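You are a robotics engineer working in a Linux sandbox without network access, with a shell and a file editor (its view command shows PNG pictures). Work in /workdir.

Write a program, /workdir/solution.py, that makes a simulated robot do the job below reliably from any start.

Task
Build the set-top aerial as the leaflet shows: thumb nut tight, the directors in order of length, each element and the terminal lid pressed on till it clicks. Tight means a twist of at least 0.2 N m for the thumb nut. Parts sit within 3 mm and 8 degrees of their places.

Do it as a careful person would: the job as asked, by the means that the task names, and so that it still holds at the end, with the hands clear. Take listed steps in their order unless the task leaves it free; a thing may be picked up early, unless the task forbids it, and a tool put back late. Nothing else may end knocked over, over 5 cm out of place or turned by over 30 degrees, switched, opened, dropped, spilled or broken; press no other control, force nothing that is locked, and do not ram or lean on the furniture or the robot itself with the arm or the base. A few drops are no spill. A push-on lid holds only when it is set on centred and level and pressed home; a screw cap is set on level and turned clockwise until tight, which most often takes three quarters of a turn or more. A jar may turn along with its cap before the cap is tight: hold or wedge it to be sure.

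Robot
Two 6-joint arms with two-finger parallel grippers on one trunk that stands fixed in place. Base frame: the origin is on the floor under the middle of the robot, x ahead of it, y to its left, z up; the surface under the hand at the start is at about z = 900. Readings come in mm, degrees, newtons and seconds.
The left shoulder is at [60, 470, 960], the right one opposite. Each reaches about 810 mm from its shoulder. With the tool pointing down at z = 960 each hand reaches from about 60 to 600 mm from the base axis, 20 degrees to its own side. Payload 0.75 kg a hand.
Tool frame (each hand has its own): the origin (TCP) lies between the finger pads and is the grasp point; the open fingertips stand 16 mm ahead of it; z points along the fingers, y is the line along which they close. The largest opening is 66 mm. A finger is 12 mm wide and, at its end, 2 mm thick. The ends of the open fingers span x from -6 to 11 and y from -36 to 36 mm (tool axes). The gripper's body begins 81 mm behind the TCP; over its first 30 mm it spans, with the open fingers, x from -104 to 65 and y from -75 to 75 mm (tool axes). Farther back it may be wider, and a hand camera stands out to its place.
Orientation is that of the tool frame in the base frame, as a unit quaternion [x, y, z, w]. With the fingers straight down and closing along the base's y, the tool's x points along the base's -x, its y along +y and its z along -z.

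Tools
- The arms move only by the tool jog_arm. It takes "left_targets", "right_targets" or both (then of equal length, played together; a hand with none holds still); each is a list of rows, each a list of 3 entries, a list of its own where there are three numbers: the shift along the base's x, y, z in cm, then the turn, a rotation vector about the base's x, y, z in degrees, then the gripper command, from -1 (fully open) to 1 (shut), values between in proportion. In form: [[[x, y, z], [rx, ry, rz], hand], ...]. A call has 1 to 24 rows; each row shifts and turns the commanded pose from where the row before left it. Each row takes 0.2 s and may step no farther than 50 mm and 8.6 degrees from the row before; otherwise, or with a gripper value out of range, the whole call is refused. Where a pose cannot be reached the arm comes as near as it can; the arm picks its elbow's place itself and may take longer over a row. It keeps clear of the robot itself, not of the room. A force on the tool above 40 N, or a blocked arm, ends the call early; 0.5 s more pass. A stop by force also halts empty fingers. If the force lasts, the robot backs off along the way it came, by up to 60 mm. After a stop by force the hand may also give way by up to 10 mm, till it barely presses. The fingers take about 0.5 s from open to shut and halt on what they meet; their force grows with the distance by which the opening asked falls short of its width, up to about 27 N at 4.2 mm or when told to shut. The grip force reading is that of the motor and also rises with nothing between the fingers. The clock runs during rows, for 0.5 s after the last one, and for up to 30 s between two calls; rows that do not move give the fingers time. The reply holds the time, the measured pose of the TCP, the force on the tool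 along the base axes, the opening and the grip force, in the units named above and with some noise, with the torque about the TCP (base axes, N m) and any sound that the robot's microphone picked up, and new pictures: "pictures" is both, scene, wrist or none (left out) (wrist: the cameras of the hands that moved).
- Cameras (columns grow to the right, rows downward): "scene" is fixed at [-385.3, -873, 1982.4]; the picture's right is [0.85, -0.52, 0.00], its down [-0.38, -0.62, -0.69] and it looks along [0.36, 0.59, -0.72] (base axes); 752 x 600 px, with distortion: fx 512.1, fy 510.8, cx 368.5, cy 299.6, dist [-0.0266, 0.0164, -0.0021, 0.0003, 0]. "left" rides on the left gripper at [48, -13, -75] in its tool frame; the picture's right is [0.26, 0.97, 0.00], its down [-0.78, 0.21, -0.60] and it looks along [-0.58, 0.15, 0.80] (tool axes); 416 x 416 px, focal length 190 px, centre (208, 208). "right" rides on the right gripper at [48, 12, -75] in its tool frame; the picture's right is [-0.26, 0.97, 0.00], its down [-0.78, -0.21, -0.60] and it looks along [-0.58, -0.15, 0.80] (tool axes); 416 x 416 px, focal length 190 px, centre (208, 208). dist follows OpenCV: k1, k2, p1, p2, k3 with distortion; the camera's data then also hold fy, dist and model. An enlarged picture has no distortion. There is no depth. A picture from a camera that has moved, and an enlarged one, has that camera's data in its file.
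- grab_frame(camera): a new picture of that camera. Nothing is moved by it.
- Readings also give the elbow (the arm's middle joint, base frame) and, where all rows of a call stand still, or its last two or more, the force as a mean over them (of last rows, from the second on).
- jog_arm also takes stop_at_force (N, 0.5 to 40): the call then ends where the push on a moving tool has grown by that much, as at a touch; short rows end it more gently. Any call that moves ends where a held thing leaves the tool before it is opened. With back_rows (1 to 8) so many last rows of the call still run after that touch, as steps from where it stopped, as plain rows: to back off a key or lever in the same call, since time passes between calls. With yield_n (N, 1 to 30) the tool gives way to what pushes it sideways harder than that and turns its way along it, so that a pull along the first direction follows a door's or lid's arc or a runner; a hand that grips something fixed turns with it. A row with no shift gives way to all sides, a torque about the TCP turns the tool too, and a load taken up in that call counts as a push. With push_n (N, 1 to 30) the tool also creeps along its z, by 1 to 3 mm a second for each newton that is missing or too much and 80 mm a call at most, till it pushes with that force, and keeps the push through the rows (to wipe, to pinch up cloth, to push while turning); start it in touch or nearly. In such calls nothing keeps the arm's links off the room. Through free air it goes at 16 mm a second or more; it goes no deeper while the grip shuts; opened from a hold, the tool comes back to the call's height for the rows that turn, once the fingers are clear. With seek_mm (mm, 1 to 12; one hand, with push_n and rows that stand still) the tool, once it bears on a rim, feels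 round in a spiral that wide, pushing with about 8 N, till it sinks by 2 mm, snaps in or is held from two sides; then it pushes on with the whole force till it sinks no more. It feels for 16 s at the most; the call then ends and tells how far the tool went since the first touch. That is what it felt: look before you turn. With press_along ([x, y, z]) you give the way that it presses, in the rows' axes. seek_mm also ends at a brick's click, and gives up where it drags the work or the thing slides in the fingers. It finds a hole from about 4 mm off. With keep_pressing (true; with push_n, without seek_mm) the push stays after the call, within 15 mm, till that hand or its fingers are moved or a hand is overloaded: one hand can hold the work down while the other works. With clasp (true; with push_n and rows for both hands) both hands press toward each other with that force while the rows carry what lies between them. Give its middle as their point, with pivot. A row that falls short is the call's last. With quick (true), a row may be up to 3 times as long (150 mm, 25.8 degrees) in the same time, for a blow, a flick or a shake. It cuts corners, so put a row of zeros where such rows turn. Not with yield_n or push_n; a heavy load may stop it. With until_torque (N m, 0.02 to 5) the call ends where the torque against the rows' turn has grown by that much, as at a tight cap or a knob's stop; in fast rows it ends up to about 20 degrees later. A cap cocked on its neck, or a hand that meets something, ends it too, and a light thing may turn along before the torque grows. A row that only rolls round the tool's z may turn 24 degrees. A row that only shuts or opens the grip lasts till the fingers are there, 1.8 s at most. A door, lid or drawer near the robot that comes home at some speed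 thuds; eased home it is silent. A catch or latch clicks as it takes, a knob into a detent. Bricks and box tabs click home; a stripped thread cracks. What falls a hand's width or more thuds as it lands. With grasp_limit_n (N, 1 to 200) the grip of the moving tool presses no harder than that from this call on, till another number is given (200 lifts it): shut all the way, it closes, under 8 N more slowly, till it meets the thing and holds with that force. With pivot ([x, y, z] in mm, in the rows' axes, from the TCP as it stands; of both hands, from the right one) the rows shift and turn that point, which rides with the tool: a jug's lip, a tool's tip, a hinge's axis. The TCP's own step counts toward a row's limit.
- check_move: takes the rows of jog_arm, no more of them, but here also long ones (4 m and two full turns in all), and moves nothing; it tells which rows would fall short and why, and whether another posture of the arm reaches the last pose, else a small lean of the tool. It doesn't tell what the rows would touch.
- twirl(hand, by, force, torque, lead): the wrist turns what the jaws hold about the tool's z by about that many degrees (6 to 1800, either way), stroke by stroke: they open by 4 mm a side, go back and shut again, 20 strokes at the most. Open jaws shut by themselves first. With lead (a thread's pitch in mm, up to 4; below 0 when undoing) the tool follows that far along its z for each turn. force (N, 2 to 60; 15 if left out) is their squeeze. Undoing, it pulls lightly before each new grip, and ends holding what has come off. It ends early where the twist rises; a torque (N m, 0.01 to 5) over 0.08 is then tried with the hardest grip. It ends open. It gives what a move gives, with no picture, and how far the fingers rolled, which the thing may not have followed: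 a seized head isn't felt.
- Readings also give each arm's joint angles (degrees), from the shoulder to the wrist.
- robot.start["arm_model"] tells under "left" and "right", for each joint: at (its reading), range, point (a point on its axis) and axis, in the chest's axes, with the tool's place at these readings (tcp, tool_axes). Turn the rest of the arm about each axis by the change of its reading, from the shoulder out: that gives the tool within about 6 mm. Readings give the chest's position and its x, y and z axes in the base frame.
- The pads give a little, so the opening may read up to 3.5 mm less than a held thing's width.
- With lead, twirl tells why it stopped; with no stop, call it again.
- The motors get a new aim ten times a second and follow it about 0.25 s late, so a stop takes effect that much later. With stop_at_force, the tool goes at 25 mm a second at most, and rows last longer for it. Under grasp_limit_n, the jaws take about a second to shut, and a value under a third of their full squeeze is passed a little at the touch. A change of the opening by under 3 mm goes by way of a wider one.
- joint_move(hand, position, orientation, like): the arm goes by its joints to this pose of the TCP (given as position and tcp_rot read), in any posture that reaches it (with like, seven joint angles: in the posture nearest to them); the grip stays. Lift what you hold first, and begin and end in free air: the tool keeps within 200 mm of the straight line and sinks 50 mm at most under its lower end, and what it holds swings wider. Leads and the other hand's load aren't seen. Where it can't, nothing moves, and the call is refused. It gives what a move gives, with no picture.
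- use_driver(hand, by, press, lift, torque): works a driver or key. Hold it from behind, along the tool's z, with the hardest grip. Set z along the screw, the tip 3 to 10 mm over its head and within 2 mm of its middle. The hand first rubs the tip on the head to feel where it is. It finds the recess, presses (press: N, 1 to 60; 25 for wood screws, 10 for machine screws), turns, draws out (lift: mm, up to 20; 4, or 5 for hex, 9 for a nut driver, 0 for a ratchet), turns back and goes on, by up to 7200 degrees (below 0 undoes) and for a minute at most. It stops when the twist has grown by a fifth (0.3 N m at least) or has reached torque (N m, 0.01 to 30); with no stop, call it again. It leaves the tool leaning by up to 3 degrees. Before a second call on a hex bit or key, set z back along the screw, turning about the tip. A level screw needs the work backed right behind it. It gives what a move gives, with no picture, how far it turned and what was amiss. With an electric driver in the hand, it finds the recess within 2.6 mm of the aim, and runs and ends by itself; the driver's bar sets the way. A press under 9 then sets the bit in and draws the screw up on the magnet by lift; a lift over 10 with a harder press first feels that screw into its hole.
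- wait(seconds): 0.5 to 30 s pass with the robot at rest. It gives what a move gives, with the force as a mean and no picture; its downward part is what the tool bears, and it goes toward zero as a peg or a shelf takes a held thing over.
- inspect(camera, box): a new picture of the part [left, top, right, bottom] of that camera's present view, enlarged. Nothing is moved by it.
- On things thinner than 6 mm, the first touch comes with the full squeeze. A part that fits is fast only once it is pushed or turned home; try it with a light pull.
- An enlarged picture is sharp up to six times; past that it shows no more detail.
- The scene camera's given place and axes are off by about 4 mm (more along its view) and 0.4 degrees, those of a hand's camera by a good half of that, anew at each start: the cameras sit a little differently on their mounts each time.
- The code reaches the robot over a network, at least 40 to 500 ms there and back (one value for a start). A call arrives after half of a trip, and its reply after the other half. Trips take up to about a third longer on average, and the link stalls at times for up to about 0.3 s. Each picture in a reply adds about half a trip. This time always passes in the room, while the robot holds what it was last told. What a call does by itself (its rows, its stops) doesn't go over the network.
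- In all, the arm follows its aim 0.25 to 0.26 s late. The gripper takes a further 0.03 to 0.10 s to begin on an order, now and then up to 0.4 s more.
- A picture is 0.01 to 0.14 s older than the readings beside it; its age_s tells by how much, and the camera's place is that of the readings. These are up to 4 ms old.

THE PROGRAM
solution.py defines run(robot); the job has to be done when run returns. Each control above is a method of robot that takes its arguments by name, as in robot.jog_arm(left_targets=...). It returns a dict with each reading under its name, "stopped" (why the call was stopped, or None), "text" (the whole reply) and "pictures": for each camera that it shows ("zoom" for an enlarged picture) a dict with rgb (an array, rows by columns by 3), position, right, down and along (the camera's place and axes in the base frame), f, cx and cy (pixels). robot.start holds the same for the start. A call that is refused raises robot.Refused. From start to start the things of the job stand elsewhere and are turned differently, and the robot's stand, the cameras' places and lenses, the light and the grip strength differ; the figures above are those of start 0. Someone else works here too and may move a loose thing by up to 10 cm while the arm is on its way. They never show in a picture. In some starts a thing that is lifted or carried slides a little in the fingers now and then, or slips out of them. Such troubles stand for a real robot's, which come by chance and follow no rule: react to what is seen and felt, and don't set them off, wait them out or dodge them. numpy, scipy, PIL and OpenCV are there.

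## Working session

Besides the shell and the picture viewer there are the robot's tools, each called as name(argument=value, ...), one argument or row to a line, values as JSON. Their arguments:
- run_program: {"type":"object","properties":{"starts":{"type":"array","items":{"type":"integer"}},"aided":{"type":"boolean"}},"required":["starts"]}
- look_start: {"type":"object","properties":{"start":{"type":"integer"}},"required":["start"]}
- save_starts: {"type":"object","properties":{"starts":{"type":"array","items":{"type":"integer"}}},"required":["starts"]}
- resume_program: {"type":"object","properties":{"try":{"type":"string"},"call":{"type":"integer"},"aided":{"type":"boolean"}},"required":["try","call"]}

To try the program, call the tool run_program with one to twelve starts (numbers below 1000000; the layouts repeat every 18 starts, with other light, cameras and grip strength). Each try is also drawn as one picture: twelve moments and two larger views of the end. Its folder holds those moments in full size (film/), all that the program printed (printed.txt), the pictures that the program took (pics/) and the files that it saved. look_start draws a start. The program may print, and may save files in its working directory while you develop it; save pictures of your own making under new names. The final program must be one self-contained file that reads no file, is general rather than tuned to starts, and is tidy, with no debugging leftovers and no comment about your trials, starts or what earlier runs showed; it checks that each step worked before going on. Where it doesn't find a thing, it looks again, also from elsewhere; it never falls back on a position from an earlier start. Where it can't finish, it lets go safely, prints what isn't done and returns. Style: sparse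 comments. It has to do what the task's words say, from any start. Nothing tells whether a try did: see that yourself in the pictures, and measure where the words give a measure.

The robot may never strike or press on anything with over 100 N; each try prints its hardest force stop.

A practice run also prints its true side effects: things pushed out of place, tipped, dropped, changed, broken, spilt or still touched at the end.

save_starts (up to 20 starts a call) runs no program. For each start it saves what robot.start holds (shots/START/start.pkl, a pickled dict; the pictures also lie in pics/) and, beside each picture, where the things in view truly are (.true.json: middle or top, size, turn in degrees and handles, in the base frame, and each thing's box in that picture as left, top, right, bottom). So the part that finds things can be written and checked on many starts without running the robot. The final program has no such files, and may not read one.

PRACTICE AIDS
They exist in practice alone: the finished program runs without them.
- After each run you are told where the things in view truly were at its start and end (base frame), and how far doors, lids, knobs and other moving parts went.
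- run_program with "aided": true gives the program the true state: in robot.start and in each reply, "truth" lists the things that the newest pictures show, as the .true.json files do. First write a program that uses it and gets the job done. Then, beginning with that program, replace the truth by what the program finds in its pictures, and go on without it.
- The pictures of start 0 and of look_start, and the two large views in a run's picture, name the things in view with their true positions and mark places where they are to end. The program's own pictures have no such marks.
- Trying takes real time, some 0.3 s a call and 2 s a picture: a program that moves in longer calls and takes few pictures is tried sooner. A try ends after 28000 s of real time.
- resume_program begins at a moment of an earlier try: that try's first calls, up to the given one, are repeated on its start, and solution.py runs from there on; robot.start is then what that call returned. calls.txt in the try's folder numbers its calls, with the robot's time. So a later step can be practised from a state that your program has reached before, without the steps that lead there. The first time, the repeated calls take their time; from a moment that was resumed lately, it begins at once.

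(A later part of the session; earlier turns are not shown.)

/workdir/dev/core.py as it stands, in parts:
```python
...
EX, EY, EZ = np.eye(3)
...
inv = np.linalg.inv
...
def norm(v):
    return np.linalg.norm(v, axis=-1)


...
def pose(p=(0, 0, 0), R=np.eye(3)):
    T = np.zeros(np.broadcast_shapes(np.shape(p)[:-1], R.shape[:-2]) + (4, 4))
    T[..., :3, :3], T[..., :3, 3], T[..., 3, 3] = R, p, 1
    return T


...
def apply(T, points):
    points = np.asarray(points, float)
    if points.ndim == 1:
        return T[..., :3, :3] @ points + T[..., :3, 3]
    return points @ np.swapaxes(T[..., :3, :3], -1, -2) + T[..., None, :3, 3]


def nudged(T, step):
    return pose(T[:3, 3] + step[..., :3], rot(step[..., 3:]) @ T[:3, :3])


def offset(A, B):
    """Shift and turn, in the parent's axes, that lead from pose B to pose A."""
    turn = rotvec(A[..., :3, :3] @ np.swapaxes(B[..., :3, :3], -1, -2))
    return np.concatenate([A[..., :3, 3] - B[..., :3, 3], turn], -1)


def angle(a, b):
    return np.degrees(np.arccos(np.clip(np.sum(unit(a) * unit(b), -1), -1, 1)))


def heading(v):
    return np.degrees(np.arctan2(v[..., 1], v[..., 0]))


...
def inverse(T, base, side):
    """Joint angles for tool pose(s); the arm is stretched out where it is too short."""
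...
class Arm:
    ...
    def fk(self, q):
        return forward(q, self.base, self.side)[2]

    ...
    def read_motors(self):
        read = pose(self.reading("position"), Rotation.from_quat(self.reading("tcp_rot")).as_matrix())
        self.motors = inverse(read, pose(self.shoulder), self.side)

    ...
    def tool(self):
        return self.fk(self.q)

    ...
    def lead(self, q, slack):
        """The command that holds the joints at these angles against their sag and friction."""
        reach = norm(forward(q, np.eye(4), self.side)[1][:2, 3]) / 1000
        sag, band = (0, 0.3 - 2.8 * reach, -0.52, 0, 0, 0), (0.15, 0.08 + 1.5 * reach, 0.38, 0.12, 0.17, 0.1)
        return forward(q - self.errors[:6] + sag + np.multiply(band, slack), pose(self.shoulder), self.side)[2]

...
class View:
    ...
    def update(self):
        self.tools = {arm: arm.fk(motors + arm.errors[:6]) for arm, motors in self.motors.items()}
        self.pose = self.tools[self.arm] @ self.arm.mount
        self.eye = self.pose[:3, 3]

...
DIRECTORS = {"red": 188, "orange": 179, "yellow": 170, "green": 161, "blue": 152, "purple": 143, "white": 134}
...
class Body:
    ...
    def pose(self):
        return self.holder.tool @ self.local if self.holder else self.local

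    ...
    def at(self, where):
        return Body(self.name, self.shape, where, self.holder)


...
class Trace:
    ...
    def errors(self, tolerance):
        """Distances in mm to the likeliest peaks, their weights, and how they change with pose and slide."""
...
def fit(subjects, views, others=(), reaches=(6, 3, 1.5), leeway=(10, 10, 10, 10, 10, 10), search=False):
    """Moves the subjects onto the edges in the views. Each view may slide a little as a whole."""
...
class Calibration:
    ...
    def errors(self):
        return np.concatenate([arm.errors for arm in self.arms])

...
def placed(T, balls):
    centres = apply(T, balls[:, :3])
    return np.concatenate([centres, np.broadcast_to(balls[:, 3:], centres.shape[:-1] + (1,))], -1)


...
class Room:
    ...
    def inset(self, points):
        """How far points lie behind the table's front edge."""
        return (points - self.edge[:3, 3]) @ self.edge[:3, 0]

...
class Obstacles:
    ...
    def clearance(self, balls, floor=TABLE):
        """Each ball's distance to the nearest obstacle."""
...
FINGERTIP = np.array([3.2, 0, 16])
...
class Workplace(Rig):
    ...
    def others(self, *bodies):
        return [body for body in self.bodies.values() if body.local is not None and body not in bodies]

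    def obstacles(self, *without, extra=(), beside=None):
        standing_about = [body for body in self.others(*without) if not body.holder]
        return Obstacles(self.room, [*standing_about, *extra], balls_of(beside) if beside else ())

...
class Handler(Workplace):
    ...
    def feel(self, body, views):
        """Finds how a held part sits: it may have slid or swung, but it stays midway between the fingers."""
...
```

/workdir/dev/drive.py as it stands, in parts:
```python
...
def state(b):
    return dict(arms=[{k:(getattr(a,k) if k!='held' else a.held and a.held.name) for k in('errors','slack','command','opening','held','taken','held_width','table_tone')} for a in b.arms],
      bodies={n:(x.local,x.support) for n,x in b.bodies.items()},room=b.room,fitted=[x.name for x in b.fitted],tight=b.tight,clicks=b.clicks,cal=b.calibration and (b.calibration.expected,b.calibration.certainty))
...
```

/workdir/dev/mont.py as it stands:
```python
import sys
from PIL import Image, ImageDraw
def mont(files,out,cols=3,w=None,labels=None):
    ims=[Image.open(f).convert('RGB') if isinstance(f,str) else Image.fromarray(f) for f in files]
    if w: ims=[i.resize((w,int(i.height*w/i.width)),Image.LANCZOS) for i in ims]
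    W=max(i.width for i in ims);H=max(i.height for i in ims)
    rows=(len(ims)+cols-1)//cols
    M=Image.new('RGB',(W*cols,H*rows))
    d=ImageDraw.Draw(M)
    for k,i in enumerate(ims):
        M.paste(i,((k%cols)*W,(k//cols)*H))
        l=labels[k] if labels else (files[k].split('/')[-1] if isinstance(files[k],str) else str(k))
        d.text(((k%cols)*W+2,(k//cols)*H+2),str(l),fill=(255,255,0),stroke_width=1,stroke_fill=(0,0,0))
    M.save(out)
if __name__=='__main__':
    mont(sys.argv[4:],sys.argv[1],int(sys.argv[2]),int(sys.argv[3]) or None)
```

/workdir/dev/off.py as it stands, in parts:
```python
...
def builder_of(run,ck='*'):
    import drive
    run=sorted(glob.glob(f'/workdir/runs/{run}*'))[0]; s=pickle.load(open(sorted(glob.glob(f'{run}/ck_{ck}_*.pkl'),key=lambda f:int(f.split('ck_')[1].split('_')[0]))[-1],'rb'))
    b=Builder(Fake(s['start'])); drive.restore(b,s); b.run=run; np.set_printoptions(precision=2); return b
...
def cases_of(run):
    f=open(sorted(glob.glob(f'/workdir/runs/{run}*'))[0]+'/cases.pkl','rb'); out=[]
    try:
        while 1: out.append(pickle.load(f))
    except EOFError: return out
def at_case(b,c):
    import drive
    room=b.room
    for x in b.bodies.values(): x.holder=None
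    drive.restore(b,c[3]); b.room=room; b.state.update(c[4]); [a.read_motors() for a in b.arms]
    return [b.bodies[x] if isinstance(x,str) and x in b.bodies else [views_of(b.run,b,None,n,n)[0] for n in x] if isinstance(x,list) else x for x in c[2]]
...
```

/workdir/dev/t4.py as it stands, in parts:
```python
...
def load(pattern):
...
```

```bash
cd /workdir/runs/049_start1827; ls film; head -20 calls.txt; python - <<'E'
import pickle
f=open('calls.pkl','rb'); C=[]
try:
    while 1: C.append(pickle.load(f))
except EOFError: pass
print(type(C[0]), len(C))
for c in C[11:17]:
    s=str(c); print(s[:1800]); print()
E
```

```text
00_0s.png
01_48s.png
02_155s.png
03_248s.png
04_349s.png
05_542s.png
06_748s.png
07_1097s.png
08_1282s.png
09_1582s.png
10_1851s.png
11_2185s.png
1 1.8 s jog_arm
2 1.9 s grab_frame
3 2.1 s grab_frame
4 5.9 s jog_arm
5 6.0 s grab_frame
6 6.2 s grab_frame
7 8.3 s jog_arm
8 8.5 s grab_frame
9 8.7 s grab_frame
10 10.8 s jog_arm
11 10.9 s grab_frame
12 11.1 s grab_frame
13 13.2 s jog_arm
14 13.4 s grab_frame
15 13.6 s grab_frame
16 17.3 s jog_arm
17 17.4 s grab_frame
18 17.7 s grab_frame
19 19.8 s jog_arm
20 19.9 s grab_frame
<class 'tuple'> 187
(802, 'jog_arm', {'left_targets': [[[np.float64(0.18922479264593903), np.float64(-0.10036982075721994), np.float64(1.1346052181874597)], [np.float64(-0.36852388669580566), np.float64(-0.6882227514487929), np.float64(-0.08460233705707329)], 1.0], [[np.float64(-0.005720389100224566), np.float64(0.020634526514061235), np.float64(0.7201194441502139)], [np.float64(0.02861694642652004), np.float64(-0.04643858906175382), np.float64(-0.001201236145380533)], 1.0], [[np.float64(-0.006121824454021407), np.float64(0.021013625443009686), np.float64(0.7199832465974282)], [np.float64(0.028963392637256787), np.float64(-0.04606159007364572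), np.float64(-0.00011426122766022522)], 1.0], [[np.float64(-0.006525091878381772), np.float64(0.021381287921127524), np.float64(0.7198267159357442)], [np.float64(0.029277159341800002), np.float64(-0.04564796860860896), np.float64(0.0009651133631878386)], 1.0]]}, {'real': 1.5978164672851562, 'stopped': None, 'text': "time: 1725.3\nleft_position: [447.7, 338.3, 964.6]\nleft_tcp_rot: [0.111, 0.88, 0.359, 0.291]\nleft_contact_force: [1.0, -0.3, -4.3]\nleft_moment: [-0.13, -0.04, -0.18]\nleft_width: 4.8\nleft_gripper_force: 32.2\nleft_joint angles: [42.3, 10.6, 0.0, 112.8, -61.2, 68.8, 58.4]\nleft_elbow: [142.9, 392.1, 1242.3]\nright_position: [404.5, -207.6, 1074.9]\nright_tcp_rot: [0.999, -0.042, -0.003, 0.006]\nright_contact_force: [-2.1, -1.1, -0.6]\nright_moment: [0.04, -0.02, 0.01]\nright_width: 32.9\nright_gripper_force: 0.0\nright_joint angles: [37.5, 15.7, 0.0, 66.3, -0.4, 98.6, -137.8]\nright_elbow: [168.2, -385.3, 1235.9]\nleft joints allow a turn about the tool's z of: [230.0, -110.0]\nchest position: [0.0, -0.1, 959.9]\nchest axes: [[1.0, 0.0, 0.0], [0.0, 1.0, 0.0], [0.0, 0.0, 1.0]]", 'time': 1725.3, 'left_position': [447.7, 338.3, 964.6], 'le

(803, 'jog_arm', {'right_targets': [[[np.float64(-0.31179413462702427), np.float64(-0.35516095520167995), np.float64(0.8424236540867241)], [np.float64(0.37736093390269215), np.float64(-0.6136670648565306), np.float64(-0.7189608593597784)], 0.012121212121212088], [[np.float64(-0.0031490127418862812), np.float64(-0.23543276463741733), np.float64(0.18675950879273842)], [np.float64(0.1897840534691461), np.float64(-0.17127629987077572), np.float64(-1.637045115298606)], 0.012121212121212088], [[np.float64(-0.10551750815850483), np.float64(-0.2500466629667841), np.float64(0.29728216282824177)], [np.float64(0.3131064044415999), np.float64(-0.26812848421885127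), np.float64(-2.4148913128425735)], 0.012121212121212088], [[np.float64(-0.14753115920678397), np.float64(-0.33771840600934694), np.float64(0.3949378802599767)], [np.float64(0.4384153535998155), np.float64(-0.346799976646683), np.float64(-3.2535088029834514)], 0.012121212121212088], [[np.float64(-0.23062490797025817), np.float64(-0.45730326577539415), np.float64(0.47623700133735836)], [np.float64(0.4520939778909622), np.float64(-0.2947747533407077), np.float64(-4.022990109682639)], 0.012121212121212088], [[np.float64(-0.2820415769659405), np.float64(-0.5458874771327714), np.float64(0.5437528982891535)], [np.float64(0.5325659733873052), np.float64(-0.3246201269980395), np.float64(-4.719111432227771)], 0.012121212121212088], [[np.float64(-0.3347005767147948), np.float64(-0.6178299153859428), np.float64(0.596322171590623)], [np.float64(0.6406634938041088), np.float64(-0.33990760337978015), np.float64(-5.3371338386242595)], 0.012121212121212088], [[np.float64(-0.38769926887454176), np.float64(-0.6806350080235205), np.float64(0.6338986496002462)], [np.float64(0.7536848006255664), np.float64(-0.3418516154075132), np.float64(-5.8

(804, 'jog_arm', {'right_targets': [[[np.float64(-0.42987212326485746), np.float64(-0.3641700248573045), np.float64(0.08975209804400493)], [np.float64(1.2309110681240745), np.float64(0.08598701921682013), np.float64(-3.8495771298721264)], 0.012121212121212088], [[np.float64(-0.3494130013020424), np.float64(-0.29035459156519894), np.float64(0.06392197383934217)], [np.float64(1.0157831275998568), np.float64(0.07418916799608215), np.float64(-3.1086915891437346)], 0.012121212121212088], [[np.float64(-0.26004563248890233), np.float64(-0.2128796898343353), np.float64(0.042411994717326706)], [np.float64(0.7650660238743786), np.float64(0.05758729113860218),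 np.float64(-2.3026464003601927)], 0.012121212121212088], [[np.float64(-0.16208837555670358), np.float64(-0.13132623454464465), np.float64(0.024235677991509875)], [np.float64(0.4808604419198792), np.float64(0.03687969943931344), np.float64(-1.4308063614578104)], 0.012121212121212088], [[np.float64(-0.05582868007087427), np.float64(-0.04499328130368667), np.float64(0.007959316192682309)], [np.float64(0.16634142616637984), np.float64(0.012873476456546183), np.float64(-0.49205649355162384)], 0.012121212121212088]]}, {'real': 1.727778434753418, 'stopped': None, 'text': "time: 1732.6\nleft_position: [448.1, 338.0, 966.7]\nleft_tcp_rot: [0.109, 0.88, 0.358, 0.292]\nleft_contact_force: [1.3, -1.0, -3.1]\nleft_moment: [-0.06, -0.06, -0.1]\nleft_width: 4.8\nleft_gripper_force: 32.0\nleft_joint angles: [42.2, 10.4, 0.0, 112.6, -61.2, 68.9, 58.4]\nleft_elbow: [143.4, 393.3, 1247.8]\nright_position: [277.2, -366.7, 1190.4]\nright_tcp_rot: [-0.225, 0.961, 0.036, 0.155]\nright_contact_force: [4.2, 0.9, 5.0]\nright_moment: [0.02, 0.07, 0.0]\nright_width: 32.9\nright_gripper_force: 0.1\nright_joint angles: [25.1, -28.9, 0.0, 93.5, 0.3, 97.2,

(805, 'jog_arm', {'left_targets': [[[np.float64(0.03202818285179774), np.float64(-0.6668003225403254), np.float64(0.6490236343356969)], [np.float64(-0.4382095492751506), np.float64(-0.35381864813183866), np.float64(-0.5051795565303676)], 1.0], [[np.float64(0.13841080088938043), np.float64(-1.1993055468719773), np.float64(1.214919063222294)], [np.float64(-0.7227003099251834), np.float64(-0.4797055697432283), np.float64(-0.9310311846663443)], 1.0], [[np.float64(0.07225880145193742), np.float64(-1.7771693602641279), np.float64(1.863928183482551)], [np.float64(-1.1510308886451668), np.float64(-0.6292257466716765), np.float64(-1.4536184040595452)], 1.0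], [[np.float64(-0.13477251539371196), np.float64(-2.154877621504011), np.float64(2.3762563351117025)], [np.float64(-1.5320787902220814), np.float64(-0.6304969936402444), np.float64(-1.9177533330427101)], 1.0], [[np.float64(-0.4426030032238657), np.float64(-2.3246088420341606), np.float64(2.735947433881347)], [np.float64(-1.838559142894529), np.float64(-0.5122995293999688), np.float64(-2.3295350333497984)], 1.0], [[np.float64(-0.7838730941394545), np.float64(-2.2948858834690666), np.float64(2.926313074074028)], [np.float64(-2.036429386450868), np.float64(-0.32547546699573643), np.float64(-2.674342326303275)], 1.0], [[np.float64(-1.0825381657375033), np.float64(-2.0946946492600262), np.float64(2.936875053583458)], [np.float64(-2.098599354825444), np.float64(-0.12792789309057012), np.float64(-2.9134170858794035)], 1.0], [[np.float64(-1.2705291946375497), np.float64(-1.7709042946773708), np.float64(2.766386133062997)], [np.float64(-2.0130223592082817), np.float64(0.03157681528056622), np.float64(-2.98902491048703)], 1.0], [[np.float64(-1.299292402961686), np.float64(-1.3791595135492798), np.float64(2.421969315579031)], [np.float64

(806, 'jog_arm', {'left_targets': [[[np.float64(0.0), np.float64(0.0), np.float64(0.0)], [np.float64(0.0), np.float64(0.0), np.float64(0.0)], 0.509090909090909], [[np.float64(0.0), np.float64(0.0), np.float64(0.0)], [np.float64(0.0), np.float64(0.0), np.float64(0.0)], 0.509090909090909]]}, {'real': 1.4759457111358643, 'stopped': None, 'text': "time: 1739.8\nleft_position: [346.8, -97.8, 1080.6]\nleft_tcp_rot: [0.621, 0.657, 0.022, 0.428]\nleft_contact_force: [-3.9, 7.5, -0.6]\nleft_mean force: [-2.88, 7.27, -1.5]\nleft_moment: [0.14, 0.01, 0.07]\nleft_width: 16.0\nleft_gripper_force: 0.0\nleft_joint angles: [70.1, 29.0, 0.0, 58.4, -30.0, 50.0, -6.1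]\nleft_elbow: [128.6, 282.2, 1194.4]\nright_position: [277.0, -367.0, 1189.5]\nright_tcp_rot: [-0.225, 0.962, 0.036, 0.154]\nright_contact_force: [1.7, 1.8, 3.0]\nright_mean force: [2.38, 1.26, 2.94]\nright_moment: [-0.03, 0.08, 0.01]\nright_width: 32.9\nright_gripper_force: 0.1\nright_joint angles: [25.1, -29.0, 0.0, 93.7, 0.3, 97.2, -1.1]\nright_elbow: [-23.1, -509.0, 1253.4]\nleft joints allow a turn about the tool's z of: [170.0, -180.0]\nchest position: [0.0, -0.1, 959.9]\nchest axes: [[1.0, 0.0, 0.0], [0.0, 1.0, 0.0], [0.0, 0.0, 1.0]]\nheard: thud", 'time': 1739.8, 'left_position': [346.8, -97.8, 1080.6], 'left_tcp_rot': [0.621, 0.657, 0.022, 0.428], 'left_contact_force': [-3.9, 7.5, -0.6], 'left_mean force': [-2.88, 7.27, -1.5], 'left_moment': [0.14, 0.01, 0.07], 'left_width': 16.0, 'left_gripper_force': 0.0, 'left_joint angles': [70.1, 29.0, 0.0, 58.4, -30.0, 50.0, -6.1], 'left_elbow': [128.6, 282.2, 1194.4], 'right_position': [277.0, -367.0, 1189.5], 'right_tcp_rot': [-0.225, 0.962, 0.036, 0.154], 'right_contact_force': [1.7, 1.8, 3.0], 'right_mean force': [2.38, 1.26, 2.94], 'right_moment': [-0.03, 0.08, 0.01], 'rig

(807, 'jog_arm', {'left_targets': [[[np.float64(-0.65853357185253), np.float64(0.9975565665475117), np.float64(1.7101945340449902)], [np.float64(-0.6931409902221878), np.float64(-0.14500110092563312), np.float64(0.13057313145474353)], 0.509090909090909], [[np.float64(-0.5082724246648127), np.float64(0.4267282713573678), np.float64(0.5341609290443102)], [np.float64(0.01082397747531754), np.float64(0.026557154813782697), np.float64(-0.0007894771248073896)], 0.509090909090909], [[np.float64(-0.5075055271313318), np.float64(0.42661727728130217), np.float64(0.5349761749330355)], [np.float64(0.010570998411199758), np.float64(0.025976612770953082), np.float64(0.0006468926786897235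)], 0.509090909090909], [[np.float64(-0.5067680269009827), np.float64(0.42648538253488794), np.float64(0.5357808994188418)], [np.float64(0.010306277357730445), np.float64(0.025453028034105808), np.float64(0.001995594824269077)], 0.509090909090909]]}, {'real': 1.1032912731170654, 'stopped': None, 'text': "time: 1741.3\nleft_position: [328.1, -80.7, 1102.6]\nleft_tcp_rot: [0.622, 0.656, 0.023, 0.428]\nleft_contact_force: [3.9, -10.2, 2.1]\nleft_moment: [-0.16, -0.02, -0.1]\nleft_width: 16.0\nleft_gripper_force: 0.1\nleft_joint angles: [71.5, 23.8, 0.0, 62.7, -30.6, 51.5, -5.4]\nleft_elbow: [119.6, 303.3, 1213.0]\nright_position: [277.0, -367.0, 1189.5]\nright_tcp_rot: [-0.225, 0.962, 0.036, 0.154]\nright_contact_force: [2.1, 0.4, 2.9]\nright_moment: [-0.02, 0.09, 0.0]\nright_width: 32.9\nright_gripper_force: 0.0\nright_joint angles: [25.1, -29.0, 0.0, 93.7, 0.3, 97.1, -1.1]\nright_elbow: [-23.1, -509.0, 1253.4]\nleft joints allow a turn about the tool's z of: [170.0, -180.0]\nchest position: [0.0, -0.1, 959.9]\nchest axes: [[1.0, 0.0, 0.0], [0.0, 1.0, 0.0], [0.0, 0.0, 1.0]]\nheard: thud", 'time': 1741.3
```

View /workdir/runs/049_start1827/film.png

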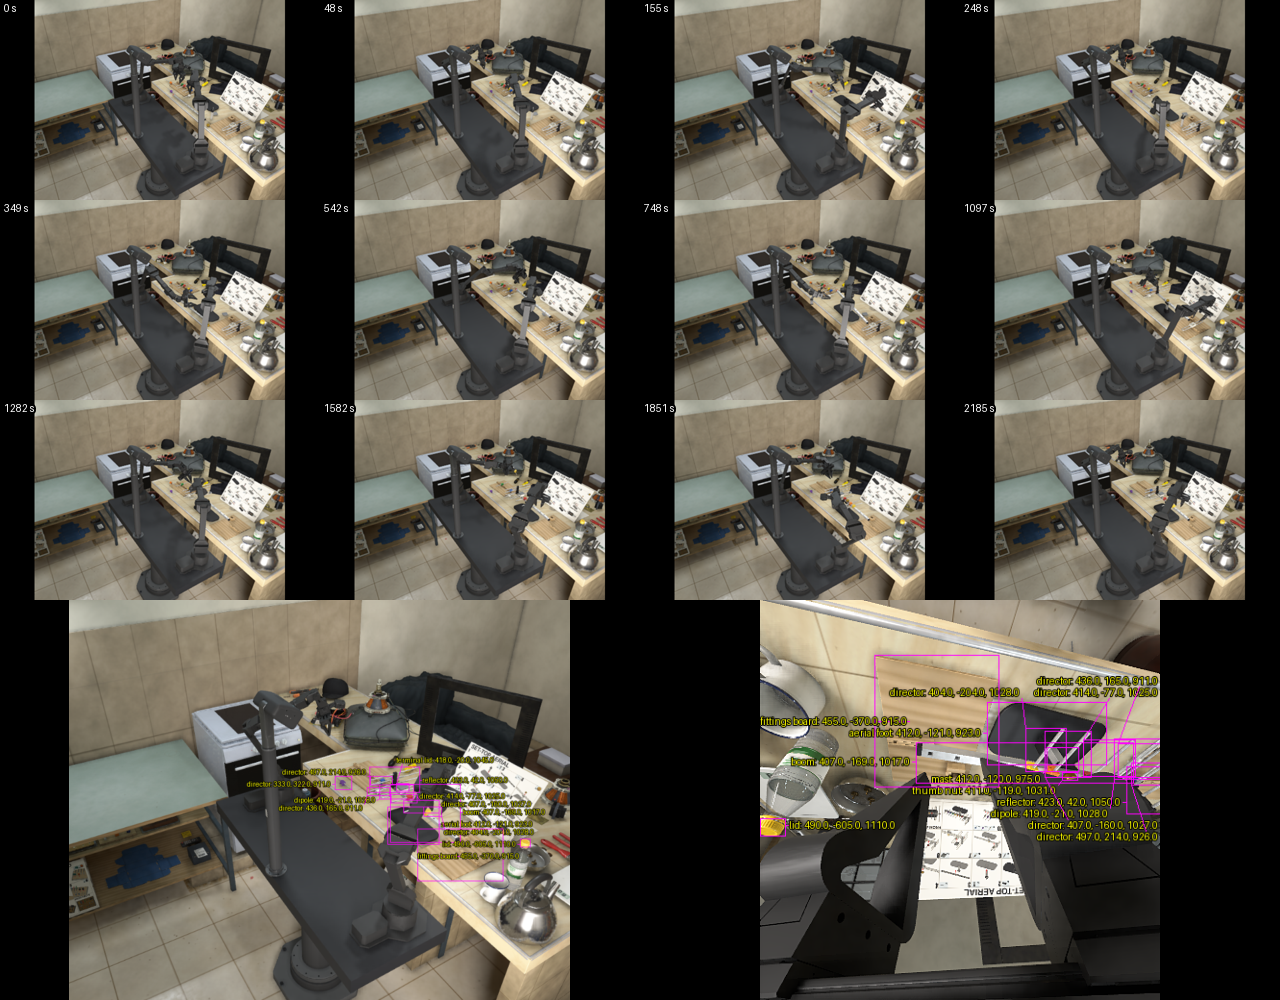

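```bash
cd /workdir/dev; cat > x.py <<'E'
from off import *
def calls(run):
    f=open(glob.glob(f'/workdir/runs/{run}*')[0]+'/calls.pkl','rb'); C={}
    try:
        while 1: c=pickle.load(f); C[c[0]]=c
    except EOFError: return C
run='048_start1827'; b=builder_of(run,790); c=[c for c in cases_of(run) if c[0]==806][0]
body,views=at_case(b,c); arm=body.holder; taken=arm.taken.copy(); b.feel(body,views)
print('tool in body, taken',inv(taken)[:3,3],apply(inv(taken),FINGERTIP),'now',apply(inv(body.local),FINGERTIP)); print('rod dir in tool',taken[:3,1],body.local[:3,1], 'rod point',apply(taken,(0,-40,7)),apply(body.local,(0,-40,7)))
print('edge',b.room.edge[:3,3],heading(b.room.edge[:3,0]))
body.local=taken; ob=b.obstacles()
for run,ns in(('048_start1827',(802,803)),('049_start1827',(805,))):
    C=calls(run); b.state.update(C[ns[0]-1][3]); arm.read_motors(); T=arm.lead(arm.q,0*arm.slack)
    for n in ns:
        print(run,n,C[n][3]['stopped'],len(C[n][2]['left_targets']),C[n-1][3]['time'],C[n][3]['time'])
        for r in C[n][2]['left_targets']:
            T=nudged(T,np.r_[np.array(r[0])*10,r[1]]); q=inverse(T,pose(arm.shoulder),arm.side)+arm.errors[:6]+(0,.7,.52,0,0,0); tool=arm.fk(q); P=tool@taken
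            print('  ',P[:3,3].round(),'inset',round(b.room.inset(P[:3,3])),'clear',ob.clearance(placed(P,body.shape.balls)).min().round(),'rod',round(90-angle(P[:3,1],EZ)))
E
python x.py
```

```text
tool in body, taken [  7.56 -43.62  14.56] [ -2.99 -37.03   4.01] now [ -0.62 -34.11   1.76]
rod dir in tool [-0.82  0.    0.58] [-0.4  -0.02  0.92] rod point [ 3.19 -0.   10.83] [10.07  1.99 12.63]
edge [ 272. -290.  900.] -0.5
048_start1827 802 None 24 1723.6 1729.9
   [488. 356. 953.] inset 211 clear 19.0 rod 0
   [489. 352. 953.] inset 211 clear 19.0 rod 0
   [489. 347. 954.] inset 211 clear 20.0 rod -2
   [489. 341. 955.] inset 212 clear 22.0 rod -4
   [490. 335. 958.] inset 212 clear 24.0 rod -6
   [490. 327. 960.] inset 213 clear 26.0 rod -9
   [490. 318. 964.] inset 213 clear 29.0 rod -12
   [490. 308. 968.] inset 213 clear 33.0 rod -15
   [490. 296. 973.] inset 213 clear 38.0 rod -18
   [489. 283. 980.] inset 212 clear 42.0 rod -21
   [487. 270. 988.] inset 210 clear 32.0 rod -24
   [485. 256. 997.] inset 209 clear 32.0 rod -26
   [ 483.  241. 1007.] inset 206 clear 44.0 rod -28
   [ 479.  227. 1019.] inset 203 clear 45.0 rod -30
   [ 475.  212. 1033.] inset 199 clear 45.0 rod -32
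   [ 471.  198. 1048.] inset 194 clear 45.0 rod -33
   [ 465.  185. 1063.] inset 189 clear 45.0 rod -33
   [ 460.  172. 1080.] inset 183 clear 45.0 rod -34
   [ 453.  161. 1097.] inset 177 clear 45.0 rod -35
   [ 447.  150. 1115.] inset 171 clear 38.0 rod -36
   [ 440.  141. 1133.] inset 165 clear 28.0 rod -37
   [ 434.  133. 1151.] inset 158 clear 28.0 rod -38
   [ 427.  126. 1168.] inset 152 clear 37.0 rod -40
   [ 421.  121. 1184.] inset 146 clear 45.0 rod -42
048_start1827 803 None 18 1729.9 1734.2
   [ 415.  116. 1200.] inset 140 clear 45.0 rod -44
   [ 410.  112. 1214.] inset 134 clear 45.0 rod -46
   [ 405.  109. 1227.] inset 129 clear 45.0 rod -48
   [ 401.  107. 1237.] inset 125 clear 45.0 rod -50
   [ 397.  105. 1246.] inset 122 clear 45.0 rod -51
   [ 394.  104. 1253.] inset 119 clear 45.0 rod -52
   [ 393.  103. 1257.] inset 117 clear 45.0 rod -53
   [ 392.  103. 1258.] inset 117 clear 45.0 rod -53
   [ 396.   94. 1241.] inset 121 clear 45.0 rod -53
   [ 396.   81. 1225.] inset 121 clear 45.0 rod -51
   [ 396.   62. 1206.] inset 121 clear 45.0 rod -49
   [ 395.   40. 1183.] inset 120 clear 45.0 rod -46
   [ 392.   18. 1157.] inset 117 clear 45.0 rod -42
   [ 388.   -3. 1131.] inset 114 clear 45.0 rod -38
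   [ 384.  -21. 1106.] inset 110 clear 34.0 rod -35
   [ 381.  -35. 1086.] inset 107 clear 17.0 rod -32
   [ 378.  -44. 1073.] inset 104 clear 11.0 rod -30
   [ 377.  -48. 1068.] inset 103 clear 11.0 rod -29
049_start1827 805 None 24 1732.6 1738.6
   [490. 349. 961.] inset 212 clear 27.0 rod 1
   [492. 336. 973.] inset 214 clear 39.0 rod 1
   [493. 316. 991.] inset 216 clear 45.0 rod 2
   [ 493.  292. 1014.] inset 215 clear 45.0 rod 2
   [ 489.  267. 1041.] inset 212 clear 45.0 rod 3
   [ 481.  240. 1070.] inset 205 clear 45.0 rod 3
   [ 471.  216. 1098.] inset 195 clear 45.0 rod 4
   [ 458.  195. 1125.] inset 182 clear 45.0 rod 4
   [ 445.  178. 1149.] inset 169 clear 45.0 rod 4
   [ 434.  165. 1168.] inset 158 clear 45.0 rod 4
   [ 425.  157. 1180.] inset 149 clear 45.0 rod 5
   [ 422.  155. 1185.] inset 146 clear 45.0 rod 5
   [ 425.  143. 1173.] inset 149 clear 45.0 rod 4
   [ 426.  126. 1166.] inset 150 clear 45.0 rod 3
   [ 426.  100. 1156.] inset 150 clear 45.0 rod 2
   [ 424.   69. 1144.] inset 148 clear 45.0 rod 2
   [ 419.   34. 1130.] inset 144 clear 31.0 rod 1
   [ 413.   -2. 1115.] inset 138 clear 27.0 rod 0
   [ 404.  -37. 1100.] inset 130 clear 24.0 rod 0
   [ 394.  -69. 1086.] inset 120 clear 28.0 rod 0
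   [ 384.  -95. 1073.] inset 110 clear 27.0 rod 1
   [ 375. -116. 1064.] inset 102 clear 18.0 rod 1
   [ 369. -129. 1058.] inset 96 clear 21.0 rod 1
   [ 367. -133. 1055.] inset 93 clear 19.0 rod 1
```

```bash
cd /workdir/dev; cat > x.py <<'E'
from off import *
rows=[]
for run in sorted(glob.glob('/workdir/runs/0[234]*/cases.pkl')):
    run=run.split('/')[-2]
    try: C=cases_of(run)
    except Exception as e: continue
    for i,c in enumerate(C[:-2]):
        if c[1]!='grip': continue
        side=int(c[2][0]=='right'); name=c[2][1]; n1,n2=C[i+1],C[i+2]
        if n1[1]!='feel' or n1[3]['arms'][side]['held']!=name or n2[3]['arms'][side]['held']!=name or len(n1[2][1])<2: continue
        a,bb=n1[3]['bodies'][name][0],n2[3]['bodies'][name][0]; P=c[3]['bodies'][name][0]; g=c[2][2]
        rows.append((run,c[0],name,c[2][3],P[2,3],apply(g,FINGERTIP-5*EZ)[1],90-angle(g[:3,2],EY),90-angle((P@g)[:3,1],EZ),offset(bb,a)[3:]))
print(len(rows))
D=[r for r in rows if r[2] in DIRECTORS and r[3]<6]
print('rod',len(D),'from rail',sum(r[4]>921 for r in D))
for r in rows:
    if norm(r[-1])>9: print(r[0],r[1],r[2],*[f'{x:.0f}' for x in r[3:8]],r[-1].round())
import collections
print(collections.Counter((round(abs(r[5])/20)*20,round(r[6]*-np.sign(r[5])),round(abs(r[7])/45)*45) for r in D if r[4]>921))
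E
python x.py; sed -n 1410,1468p core.py; sed -n 1646,1722p core.py; sed -n 1317,1333p core.py
```

```text
881
rod 172 from rail 98
026_start0 106 mast 24 901 0 0 0 [ 0. 12. -1.]
026_start0 233 nut 25 900 0 11 0 [19. -1. 73.]
026_start0 292 nut 25 908 0 -4 -0 [-19.  -1. -73.]
026_start0 346 nut 25 908 0 -4 0 [  4.   0. -15.]
026_start12 203 nut 25 908 0 21 0 [-7. -0. 13.]
026_start12 271 nut 25 900 0 -4 1 [  4.  -1. -14.]
026_start12 418 reflector 12 924 0 10 -0 [-41. -55.  86.]
026_start17 202 nut 25 908 0 0 -0 [  1.  -1. -15.]
026_start4 143 mast 24 901 0 0 0 [18.  1. 88.]
026_start4 198 mast 24 900 0 0 -0 [-20. -19.  88.]
026_start4 407 nut 25 900 0 -14 -0 [ 16.  -1. -58.]
026_start4 457 nut 25 900 0 0 0 [-1.  0. 75.]
026_start7 383 nut 25 900 0 4 0 [ 4. -1. 15.]
026_start7 546 reflector 12 924 0 10 -0 [16. -0. 88.]
026_start7 607 reflector 12 916 0 10 1 [-50. -63.  83.]
048_start1825 544 orange 5 924 -40 20 -1 [ 0.  9. -1.]
048_start1827 795 green 5 925 -40 35 47 [ 0. 34.  0.]
Counter({(40, 35, 45): 28, (40, 50, 0): 23, (40, 20, 0): 16, (40, 35, 0): 7, (40, 50, 45): 6, (80, 35, 0): 5, (80, 50, 0): 4, (60, 35, 0): 2, (60, 35, 45): 1, (80, 20, 45): 1, (60, 50, 45): 1, (40, -20, 0): 1, (60, 50, 0): 1, (80, 20, 0): 1, (40, 20, 45): 1})
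class Route:
    """Joint angles to pass through, so that the arm and what it holds stay clear on the way to a goal."""

    MARGIN = 22.0
    LEVERS = np.array([1, 1, 0.8, 0.4, 0.4, 0.3])

    def __init__(self, arm, goal, obstacles):
        self.arm, self.obstacles, self.cargo = arm, obstacles, cargo_of(arm)
        self.ends = np.array([arm.q, arm.ik(goal)])
        self.end_balls = arm_balls(arm, self.ends, self.cargo)
        self.end_clearance = obstacles.clearance(self.end_balls)
        self.end_inset = obstacles.room.inset(arm.fk(self.ends)[:, :3, 3]).min()

    def free(self, q, growth):
        balls = arm_balls(self.arm, q, self.cargo)
        away = norm(balls[:, None, :, :3] - self.end_balls[..., :3])
        wanted = np.minimum((0.8 * self.end_clearance - 1.5 + growth * away).min(1), self.MARGIN)
        wanted = np.minimum(wanted, (self.end_clearance - 1 + growth * away).min(1))
        over_table = self.obstacles.room.inset(balls[:, 0, :3]) > min(self.end_inset - 15, 50)
        return np.all(self.obstacles.clearance(balls) >= wanted, 1) & (over_table | (not self.arm.held))

    def passable(self, a, b, growth):
        rough = arm_balls(self.arm, np.linspace(a, b, 6), self.cargo[::3])
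        steps = np.linspace(a, b, 3 + int(norm(np.diff(rough, axis=0)).sum(0).max() / 9))[1:-1]
        return self.free(steps[::6], growth).all() and self.free(steps, growth).all()

    def stations(self, count):
        """Places to pass through: above and behind both ends, and scattered between them."""
        tools = self.arm.fk(self.ends)
        near = [self.arm.ik(shift(z=up) @ tools @ shift(z=-back))
                for up, back in ((30, 0), (70, 0), (120, 0), (170, 0), (0, 40), (0, 90), (60, 60))]
        near += [self.ends - (0, lean, -bend, 0, 0, 0) for lean, bend in ((10, 0), (22, 0), (15, 15), (30, 20))]
        near = np.concatenate(near)
        a, b = near[CHANCE.integers(len(near), size=(2, count))]
        scatter = CHANCE.normal(size=(count, 6)) / self.LEVERS * CHANCE.uniform(0, 5 + count / 30, (count, 1))
        q = np.r_[near, a + (b - a) * np.clip(CHANCE.uniform(-0.7, 1.2, (count, 6)), 0, 1) + scatter]
        return q[np.all((q > JOINT_LOW + 3) & (q < JOINT_HIGH - 3), 1)]

    def find(self):
        if self.passable(*self.ends, 0.15):
            return self.ends[1:]
        for count, growth in ((60, 0.15), (250, 0.08), (500, 0.03)):
            nodes = self.stations(count)
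            nodes = np.r_[self.ends, nodes[self.free(nodes, growth)]]
            lengths = cdist(nodes * self.LEVERS, nodes * self.LEVERS) + 12
            for _ in range(count):
                before = dijkstra(lengths, indices=0, return_predecessors=True)[1]
                chain = [1]
                while chain[0] > 0:
                    chain.insert(0, before[chain[0]])
                if chain[0] < 0:
                    break
                legs = (leg for leg in zip(chain, chain[1:]) if not self.passable(*nodes[list(leg)], growth))
                blocked = next(legs, None)
                if blocked is None:
                    return nodes[chain[1:]]
                lengths[blocked] = lengths[blocked[::-1]] = np.inf
                lengths[list(blocked)] += 3
        raise NoWay(f"no free way for the {self.arm.name} arm")
    def others(self, *bodies):
        return [body for body in self.bodies.values() if body.local is not None and body not in bodies]

    def obstacles(self, *without, extra=(), beside=None):
        standing_about = [body for body in self.others(*without) if not body.holder]
        return Obstacles(self.room, [*standing_about, *extra], balls_of(beside) if beside else ())

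    def travel(self, arm, goal):
        for _ in range(3):
            stations = Route(arm, goal, self.obstacles(beside=self.other(arm))).find()
            arm.follow([q for a, b in zip([arm.q, *stations], stations) for q in arm.arc(a, b)])
            if norm(offset(arm.tool, goal)[:3]) < 20:
                return
        raise Trouble(f"the {arm.name} arm is held up")

    def rest(self, arm):
        self.travel(arm, mirrored(arm, *REST))

    def move(self, arm, goal):
        """Takes the tool to a pose; the other arm makes room if it is in the way."""
        other = self.other(arm)
        if arm.margin(goal) < -8:
            raise Trouble(f"the {arm.name} arm does not reach")
        if not other.held and gaps(arm_balls(arm, arm.ik(goal), cargo_of(arm)), balls_of(other)).min() < 70:
            self.rest(other)
        try:
            self.travel(arm, goal)
        except NoWay:
            if other.held:
                raise
            self.rest(other)
            self.travel(arm, goal)

    def photograph(self, arm):
        return View(arm, self.call("grab_frame", camera=arm.name)["pictures"][arm.name])

    def zoom(self, arm, point, radius):
        local = apply(inv(arm.tool @ arm.mount), point)
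        half = np.clip(arm.f * radius * norm(local) / local[2] ** 2, 32, arm.centre.min() - 1)
        middle = np.clip(arm.centre + arm.f * local[:2] / local[2], half, 2 * arm.centre - half)
        box = np.r_[middle - half, middle + half].tolist()
        return View(arm, self.call("inspect", camera=arm.name, box=box)["pictures"]["zoom"])

    def viewpoint(self, arm, point, radius, earlier, elevation, subjects):
        """The cost of the arm's best pose to look at a point from, and that pose."""
        other, distance = self.other(arm), np.clip(120 + 1.6 * radius, 220, 420)
        yaw, dip, roll, away = CHANCE.uniform((0, 12, 0, 0.7 * distance), (360, 88, 360, 560), (7000, 4)).T
        cameras = pose(point) @ spin(2, yaw) @ spin(1, 90 + dip) @ spin(2, roll) @ pose(np.outer(away, -EZ))
        tools = cameras @ spin(0, -35) @ inv(arm.mount)
        if angle(apply(inv(arm.tool @ arm.mount @ spin(0, 35)), point) * (0.5, 1, 1), EZ) < 9:
            tools[0] = arm.tool
        tools = tools[(arm.margin(tools) > 4) & (tools[:, 2, 3] > TABLE + (70 if subjects else 200))][:500]
        balls = arm_balls(arm, arm.ik(tools), hand_balls(FULL_OPENING))
        tools = tools[(self.obstacles().clearance(balls).min(1) > 28) & (gaps(balls, balls_of(other)).min(1) > 70)]
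        if not len(tools):
            return np.inf, None
        eyes, hand = (tools @ arm.mount)[:, :3, 3], Body("hand", hand_shape(round(other.width)), other.tool)
        hidden = hidden_share(eyes, point + np.r_[ring(14, 5, 0), ring(5, 3, 12)], [*self.others(*subjects), hand])
        for body in subjects:
            hidden += hidden_share(eyes, spots_on(body, point, radius), [*self.others(body), hand]) ** 2
        cost = (3.5 * hidden + np.abs(norm(eyes - point) - distance) / 250 + strain(arm, tools) / 2
                + np.abs(90 - angle(eyes - point, EZ) - elevation) / 40
                + np.sqrt(norm((arm.ik(tools) - arm.q) * Route.LEVERS)) / 18
                + sum(5 * (1 - norm(np.cross(unit(eyes - point), unit(view.eye - point)))) ** 1.5 for view in earlier))
        return cost.min(), tools[cost.argmin()]

    def look(self, point, radius, earlier=(), elevation=55, subjects=(), arms=None):
        """An enlarged view of a place from a free hand, from another side than the earlier views."""
        arms = arms or [arm for arm in self.arms if not arm.held]
        options = [(*self.viewpoint(arm, point, radius, earlier, elevation, subjects), arm) for arm in arms]
        _, tool, arm = min(options, key=lambda option: option[0])
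        if tool is None:
            raise Trouble("no place to look from")
        if norm(offset(tool, arm.tool)) > 0.5:
            self.travel(arm, tool)
        return self.zoom(arm, point, radius)

def arm_balls(arm, q, cargo):
    """The balls that ride with the tool, then those of the arm's links, for joint angles q."""
    elbow, wrist, tool = forward(q, arm.base, arm.side)
    link = np.outer(np.arange(-300, -40, 50), (0, 0, 1, 0)) + (0, 0, 0, 42)
    return np.concatenate([placed(tool, cargo), placed(wrist, link), placed(elbow, link[2:] - (60, 0, 0, 0))], -2)


def cargo_of(arm):
    held = placed(arm.held.local, arm.held.shape.balls) if arm.held else np.zeros((0, 4))
    return np.r_[hand_balls(max(arm.width, arm.opening)), held]


def gaps(balls, others):
    """Each ball's distance to the nearest of the others."""
    centres = balls.reshape(-1, 4)[:, :3]
    nearest = [(cdist(some, others[:, :3]) - others[:, 3]).min(1) for some in batches(centres, 2000)]
    return np.concatenate(nearest).reshape(balls.shape[:-1]) - balls[..., 3]
```

```bash
cd /workdir/dev; cat > x.py <<'E'
from off import *
for run in sys.argv[1:]:
    run=run.split('/')[-1]; C=cases_of(run); b=builder_of(run)
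    for i,c in enumerate(C[:-2]):
        if c[1]!='grip' or c[2][3]>6.5: continue
        side=int(c[2][0]=='right'); name=c[2][1]; n1=C[i+1]
        if n1[1]!='feel' or n1[3]['arms'][side]['held']!=name or len(n1[2][1])<2: continue
        body,views=at_case(b,n1); g=c[2][2]; l=body.local
        guess=body.at(l); fit([guess],views[:1],b.others(body),(4,2,1.5),(2,.7,2,1,2,1))
        b.calibration.learn=lambda body:None
        b.feel(body,views); two=body.local; body.local=l
        b.feel(body,views[:1]); one=body.local
        print(run[9:],c[0],name,f'y{apply(g,FINGERTIP-5*EZ)[1]:.0f} rodx {l[0,1]*np.sign(g[1,3]):.1f} stay {guess.support:.2f} moved {norm(offset(guess.local,l)[3:]):.0f} | one {body.support:.2f} {offset(one,l)[4]:.0f} two {offset(two,l)[4]:.0f}',flush=True)
E
R=($(ls -d ../runs/048*)); (NB=1 python x.py ${R[@]:0:6} > ../tmp/r1.txt & NB=1 python x.py ${R[@]:6} > ../tmp/r2.txt; wait); cat ../tmp/r1.txt ../tmp/r2.txt | sort -k8,8n
```

```text
1822 613 red y-78 rodx 0.8 stay 0.00 moved 0 | one 0.00 0 two -0
1822 754 yellow y-69 rodx 0.6 stay 0.00 moved 0 | one 0.00 0 two 4
1827 795 green y-40 rodx 0.8 stay 0.03 moved 0 | one 0.27 19 two 20
1829 826 green y-40 rodx 0.9 stay 0.24 moved 0 | one 0.25 -0 two -0
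138 543 orange y-40 rodx 0.9 stay 0.29 moved 0 | one 0.36 -0 two -1
1827 461 reflector y45 rodx 0.8 stay 0.29 moved 1 | one 0.38 1 two 0
131 537 red y40 rodx 0.8 stay 0.31 moved 0 | one 0.32 -0 two -1
138 496 red y40 rodx 0.8 stay 0.32 moved 0 | one 0.33 -0 two 1
138 659 blue y-40 rodx 1.0 stay 0.34 moved 1 | one 0.38 -2 two -1
131 674 green y40 rodx 0.8 stay 0.37 moved 0 | one 0.43 -0 two -1
1822 702 orange y-40 rodx 0.9 stay 0.39 moved 0 | one 0.45 0 two -1
212 736 yellow y69 rodx 0.9 stay 0.42 moved 0 | one 0.50 -0 two -0
1828 65 blue y40 rodx -1.0 stay 0.43 moved 1 | one 0.52 5 two 1
1829 684 red y-78 rodx -1.0 stay 0.43 moved 0 | one 0.46 -1 two -0
131 627 yellow y69 rodx -1.0 stay 0.44 moved 0 | one 0.44 1 two -0
1828 513 red y-40 rodx 0.8 stay 0.46 moved 0 | one 0.49 5 two -0
206 618 green y-40 rodx 0.6 stay 0.46 moved 0 | one 0.65 -1 two 1
1825 495 red y40 rodx 0.6 stay 0.47 moved 0 | one 0.59 1 two 1
1825 544 orange y-40 rodx -0.9 stay 0.47 moved 1 | one 0.68 9 two 9
212 143 blue y60 rodx -0.8 stay 0.47 moved 1 | one 0.50 0 two 2
1824 47 dipole y-50 rodx 1.0 stay 0.51 moved 0 | one 0.50 -1 two 0
131 78 white y40 rodx 1.0 stay 0.53 moved 0 | one 0.53 -1 two 1
1829 732 orange y40 rodx -0.9 stay 0.53 moved 1 | one 0.56 1 two 1
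1800 482 red y-40 rodx -0.8 stay 0.55 moved 1 | one 0.62 0 two 0
212 679 orange y-40 rodx -0.8 stay 0.57 moved 1 | one 0.56 -1 two 2
206 565 yellow y-69 rodx -0.8 stay 0.59 moved 1 | one 0.67 2 two -0
146 161 orange y40 rodx -0.9 stay 0.61 moved 0 | one 0.59 0 two 0
1827 570 red y-78 rodx -0.9 stay 0.62 moved 0 | one 0.63 -2 two 1
1827 716 yellow y40 rodx -0.6 stay 0.63 moved 1 | one 0.62 2 two 2
1800 529 orange y40 rodx -0.9 stay 0.69 moved 1 | one 0.69 1 two 0
1828 580 orange y-40 rodx -0.8 stay 0.72 moved 1 | one 0.71 1 two 1
131 581 orange y-40 rodx -0.8 stay 0.75 moved 1 | one 0.74 1 two 0
1827 634 orange y-40 rodx -0.8 stay 0.75 moved 0 | one 0.74 -1 two -1
206 518 orange y-40 rodx -0.6 stay 0.77 moved 1 | one 0.83 -1 two -3
206 471 red y-40 rodx -0.6 stay 0.79 moved 1 | one 0.80 1 two -1
```

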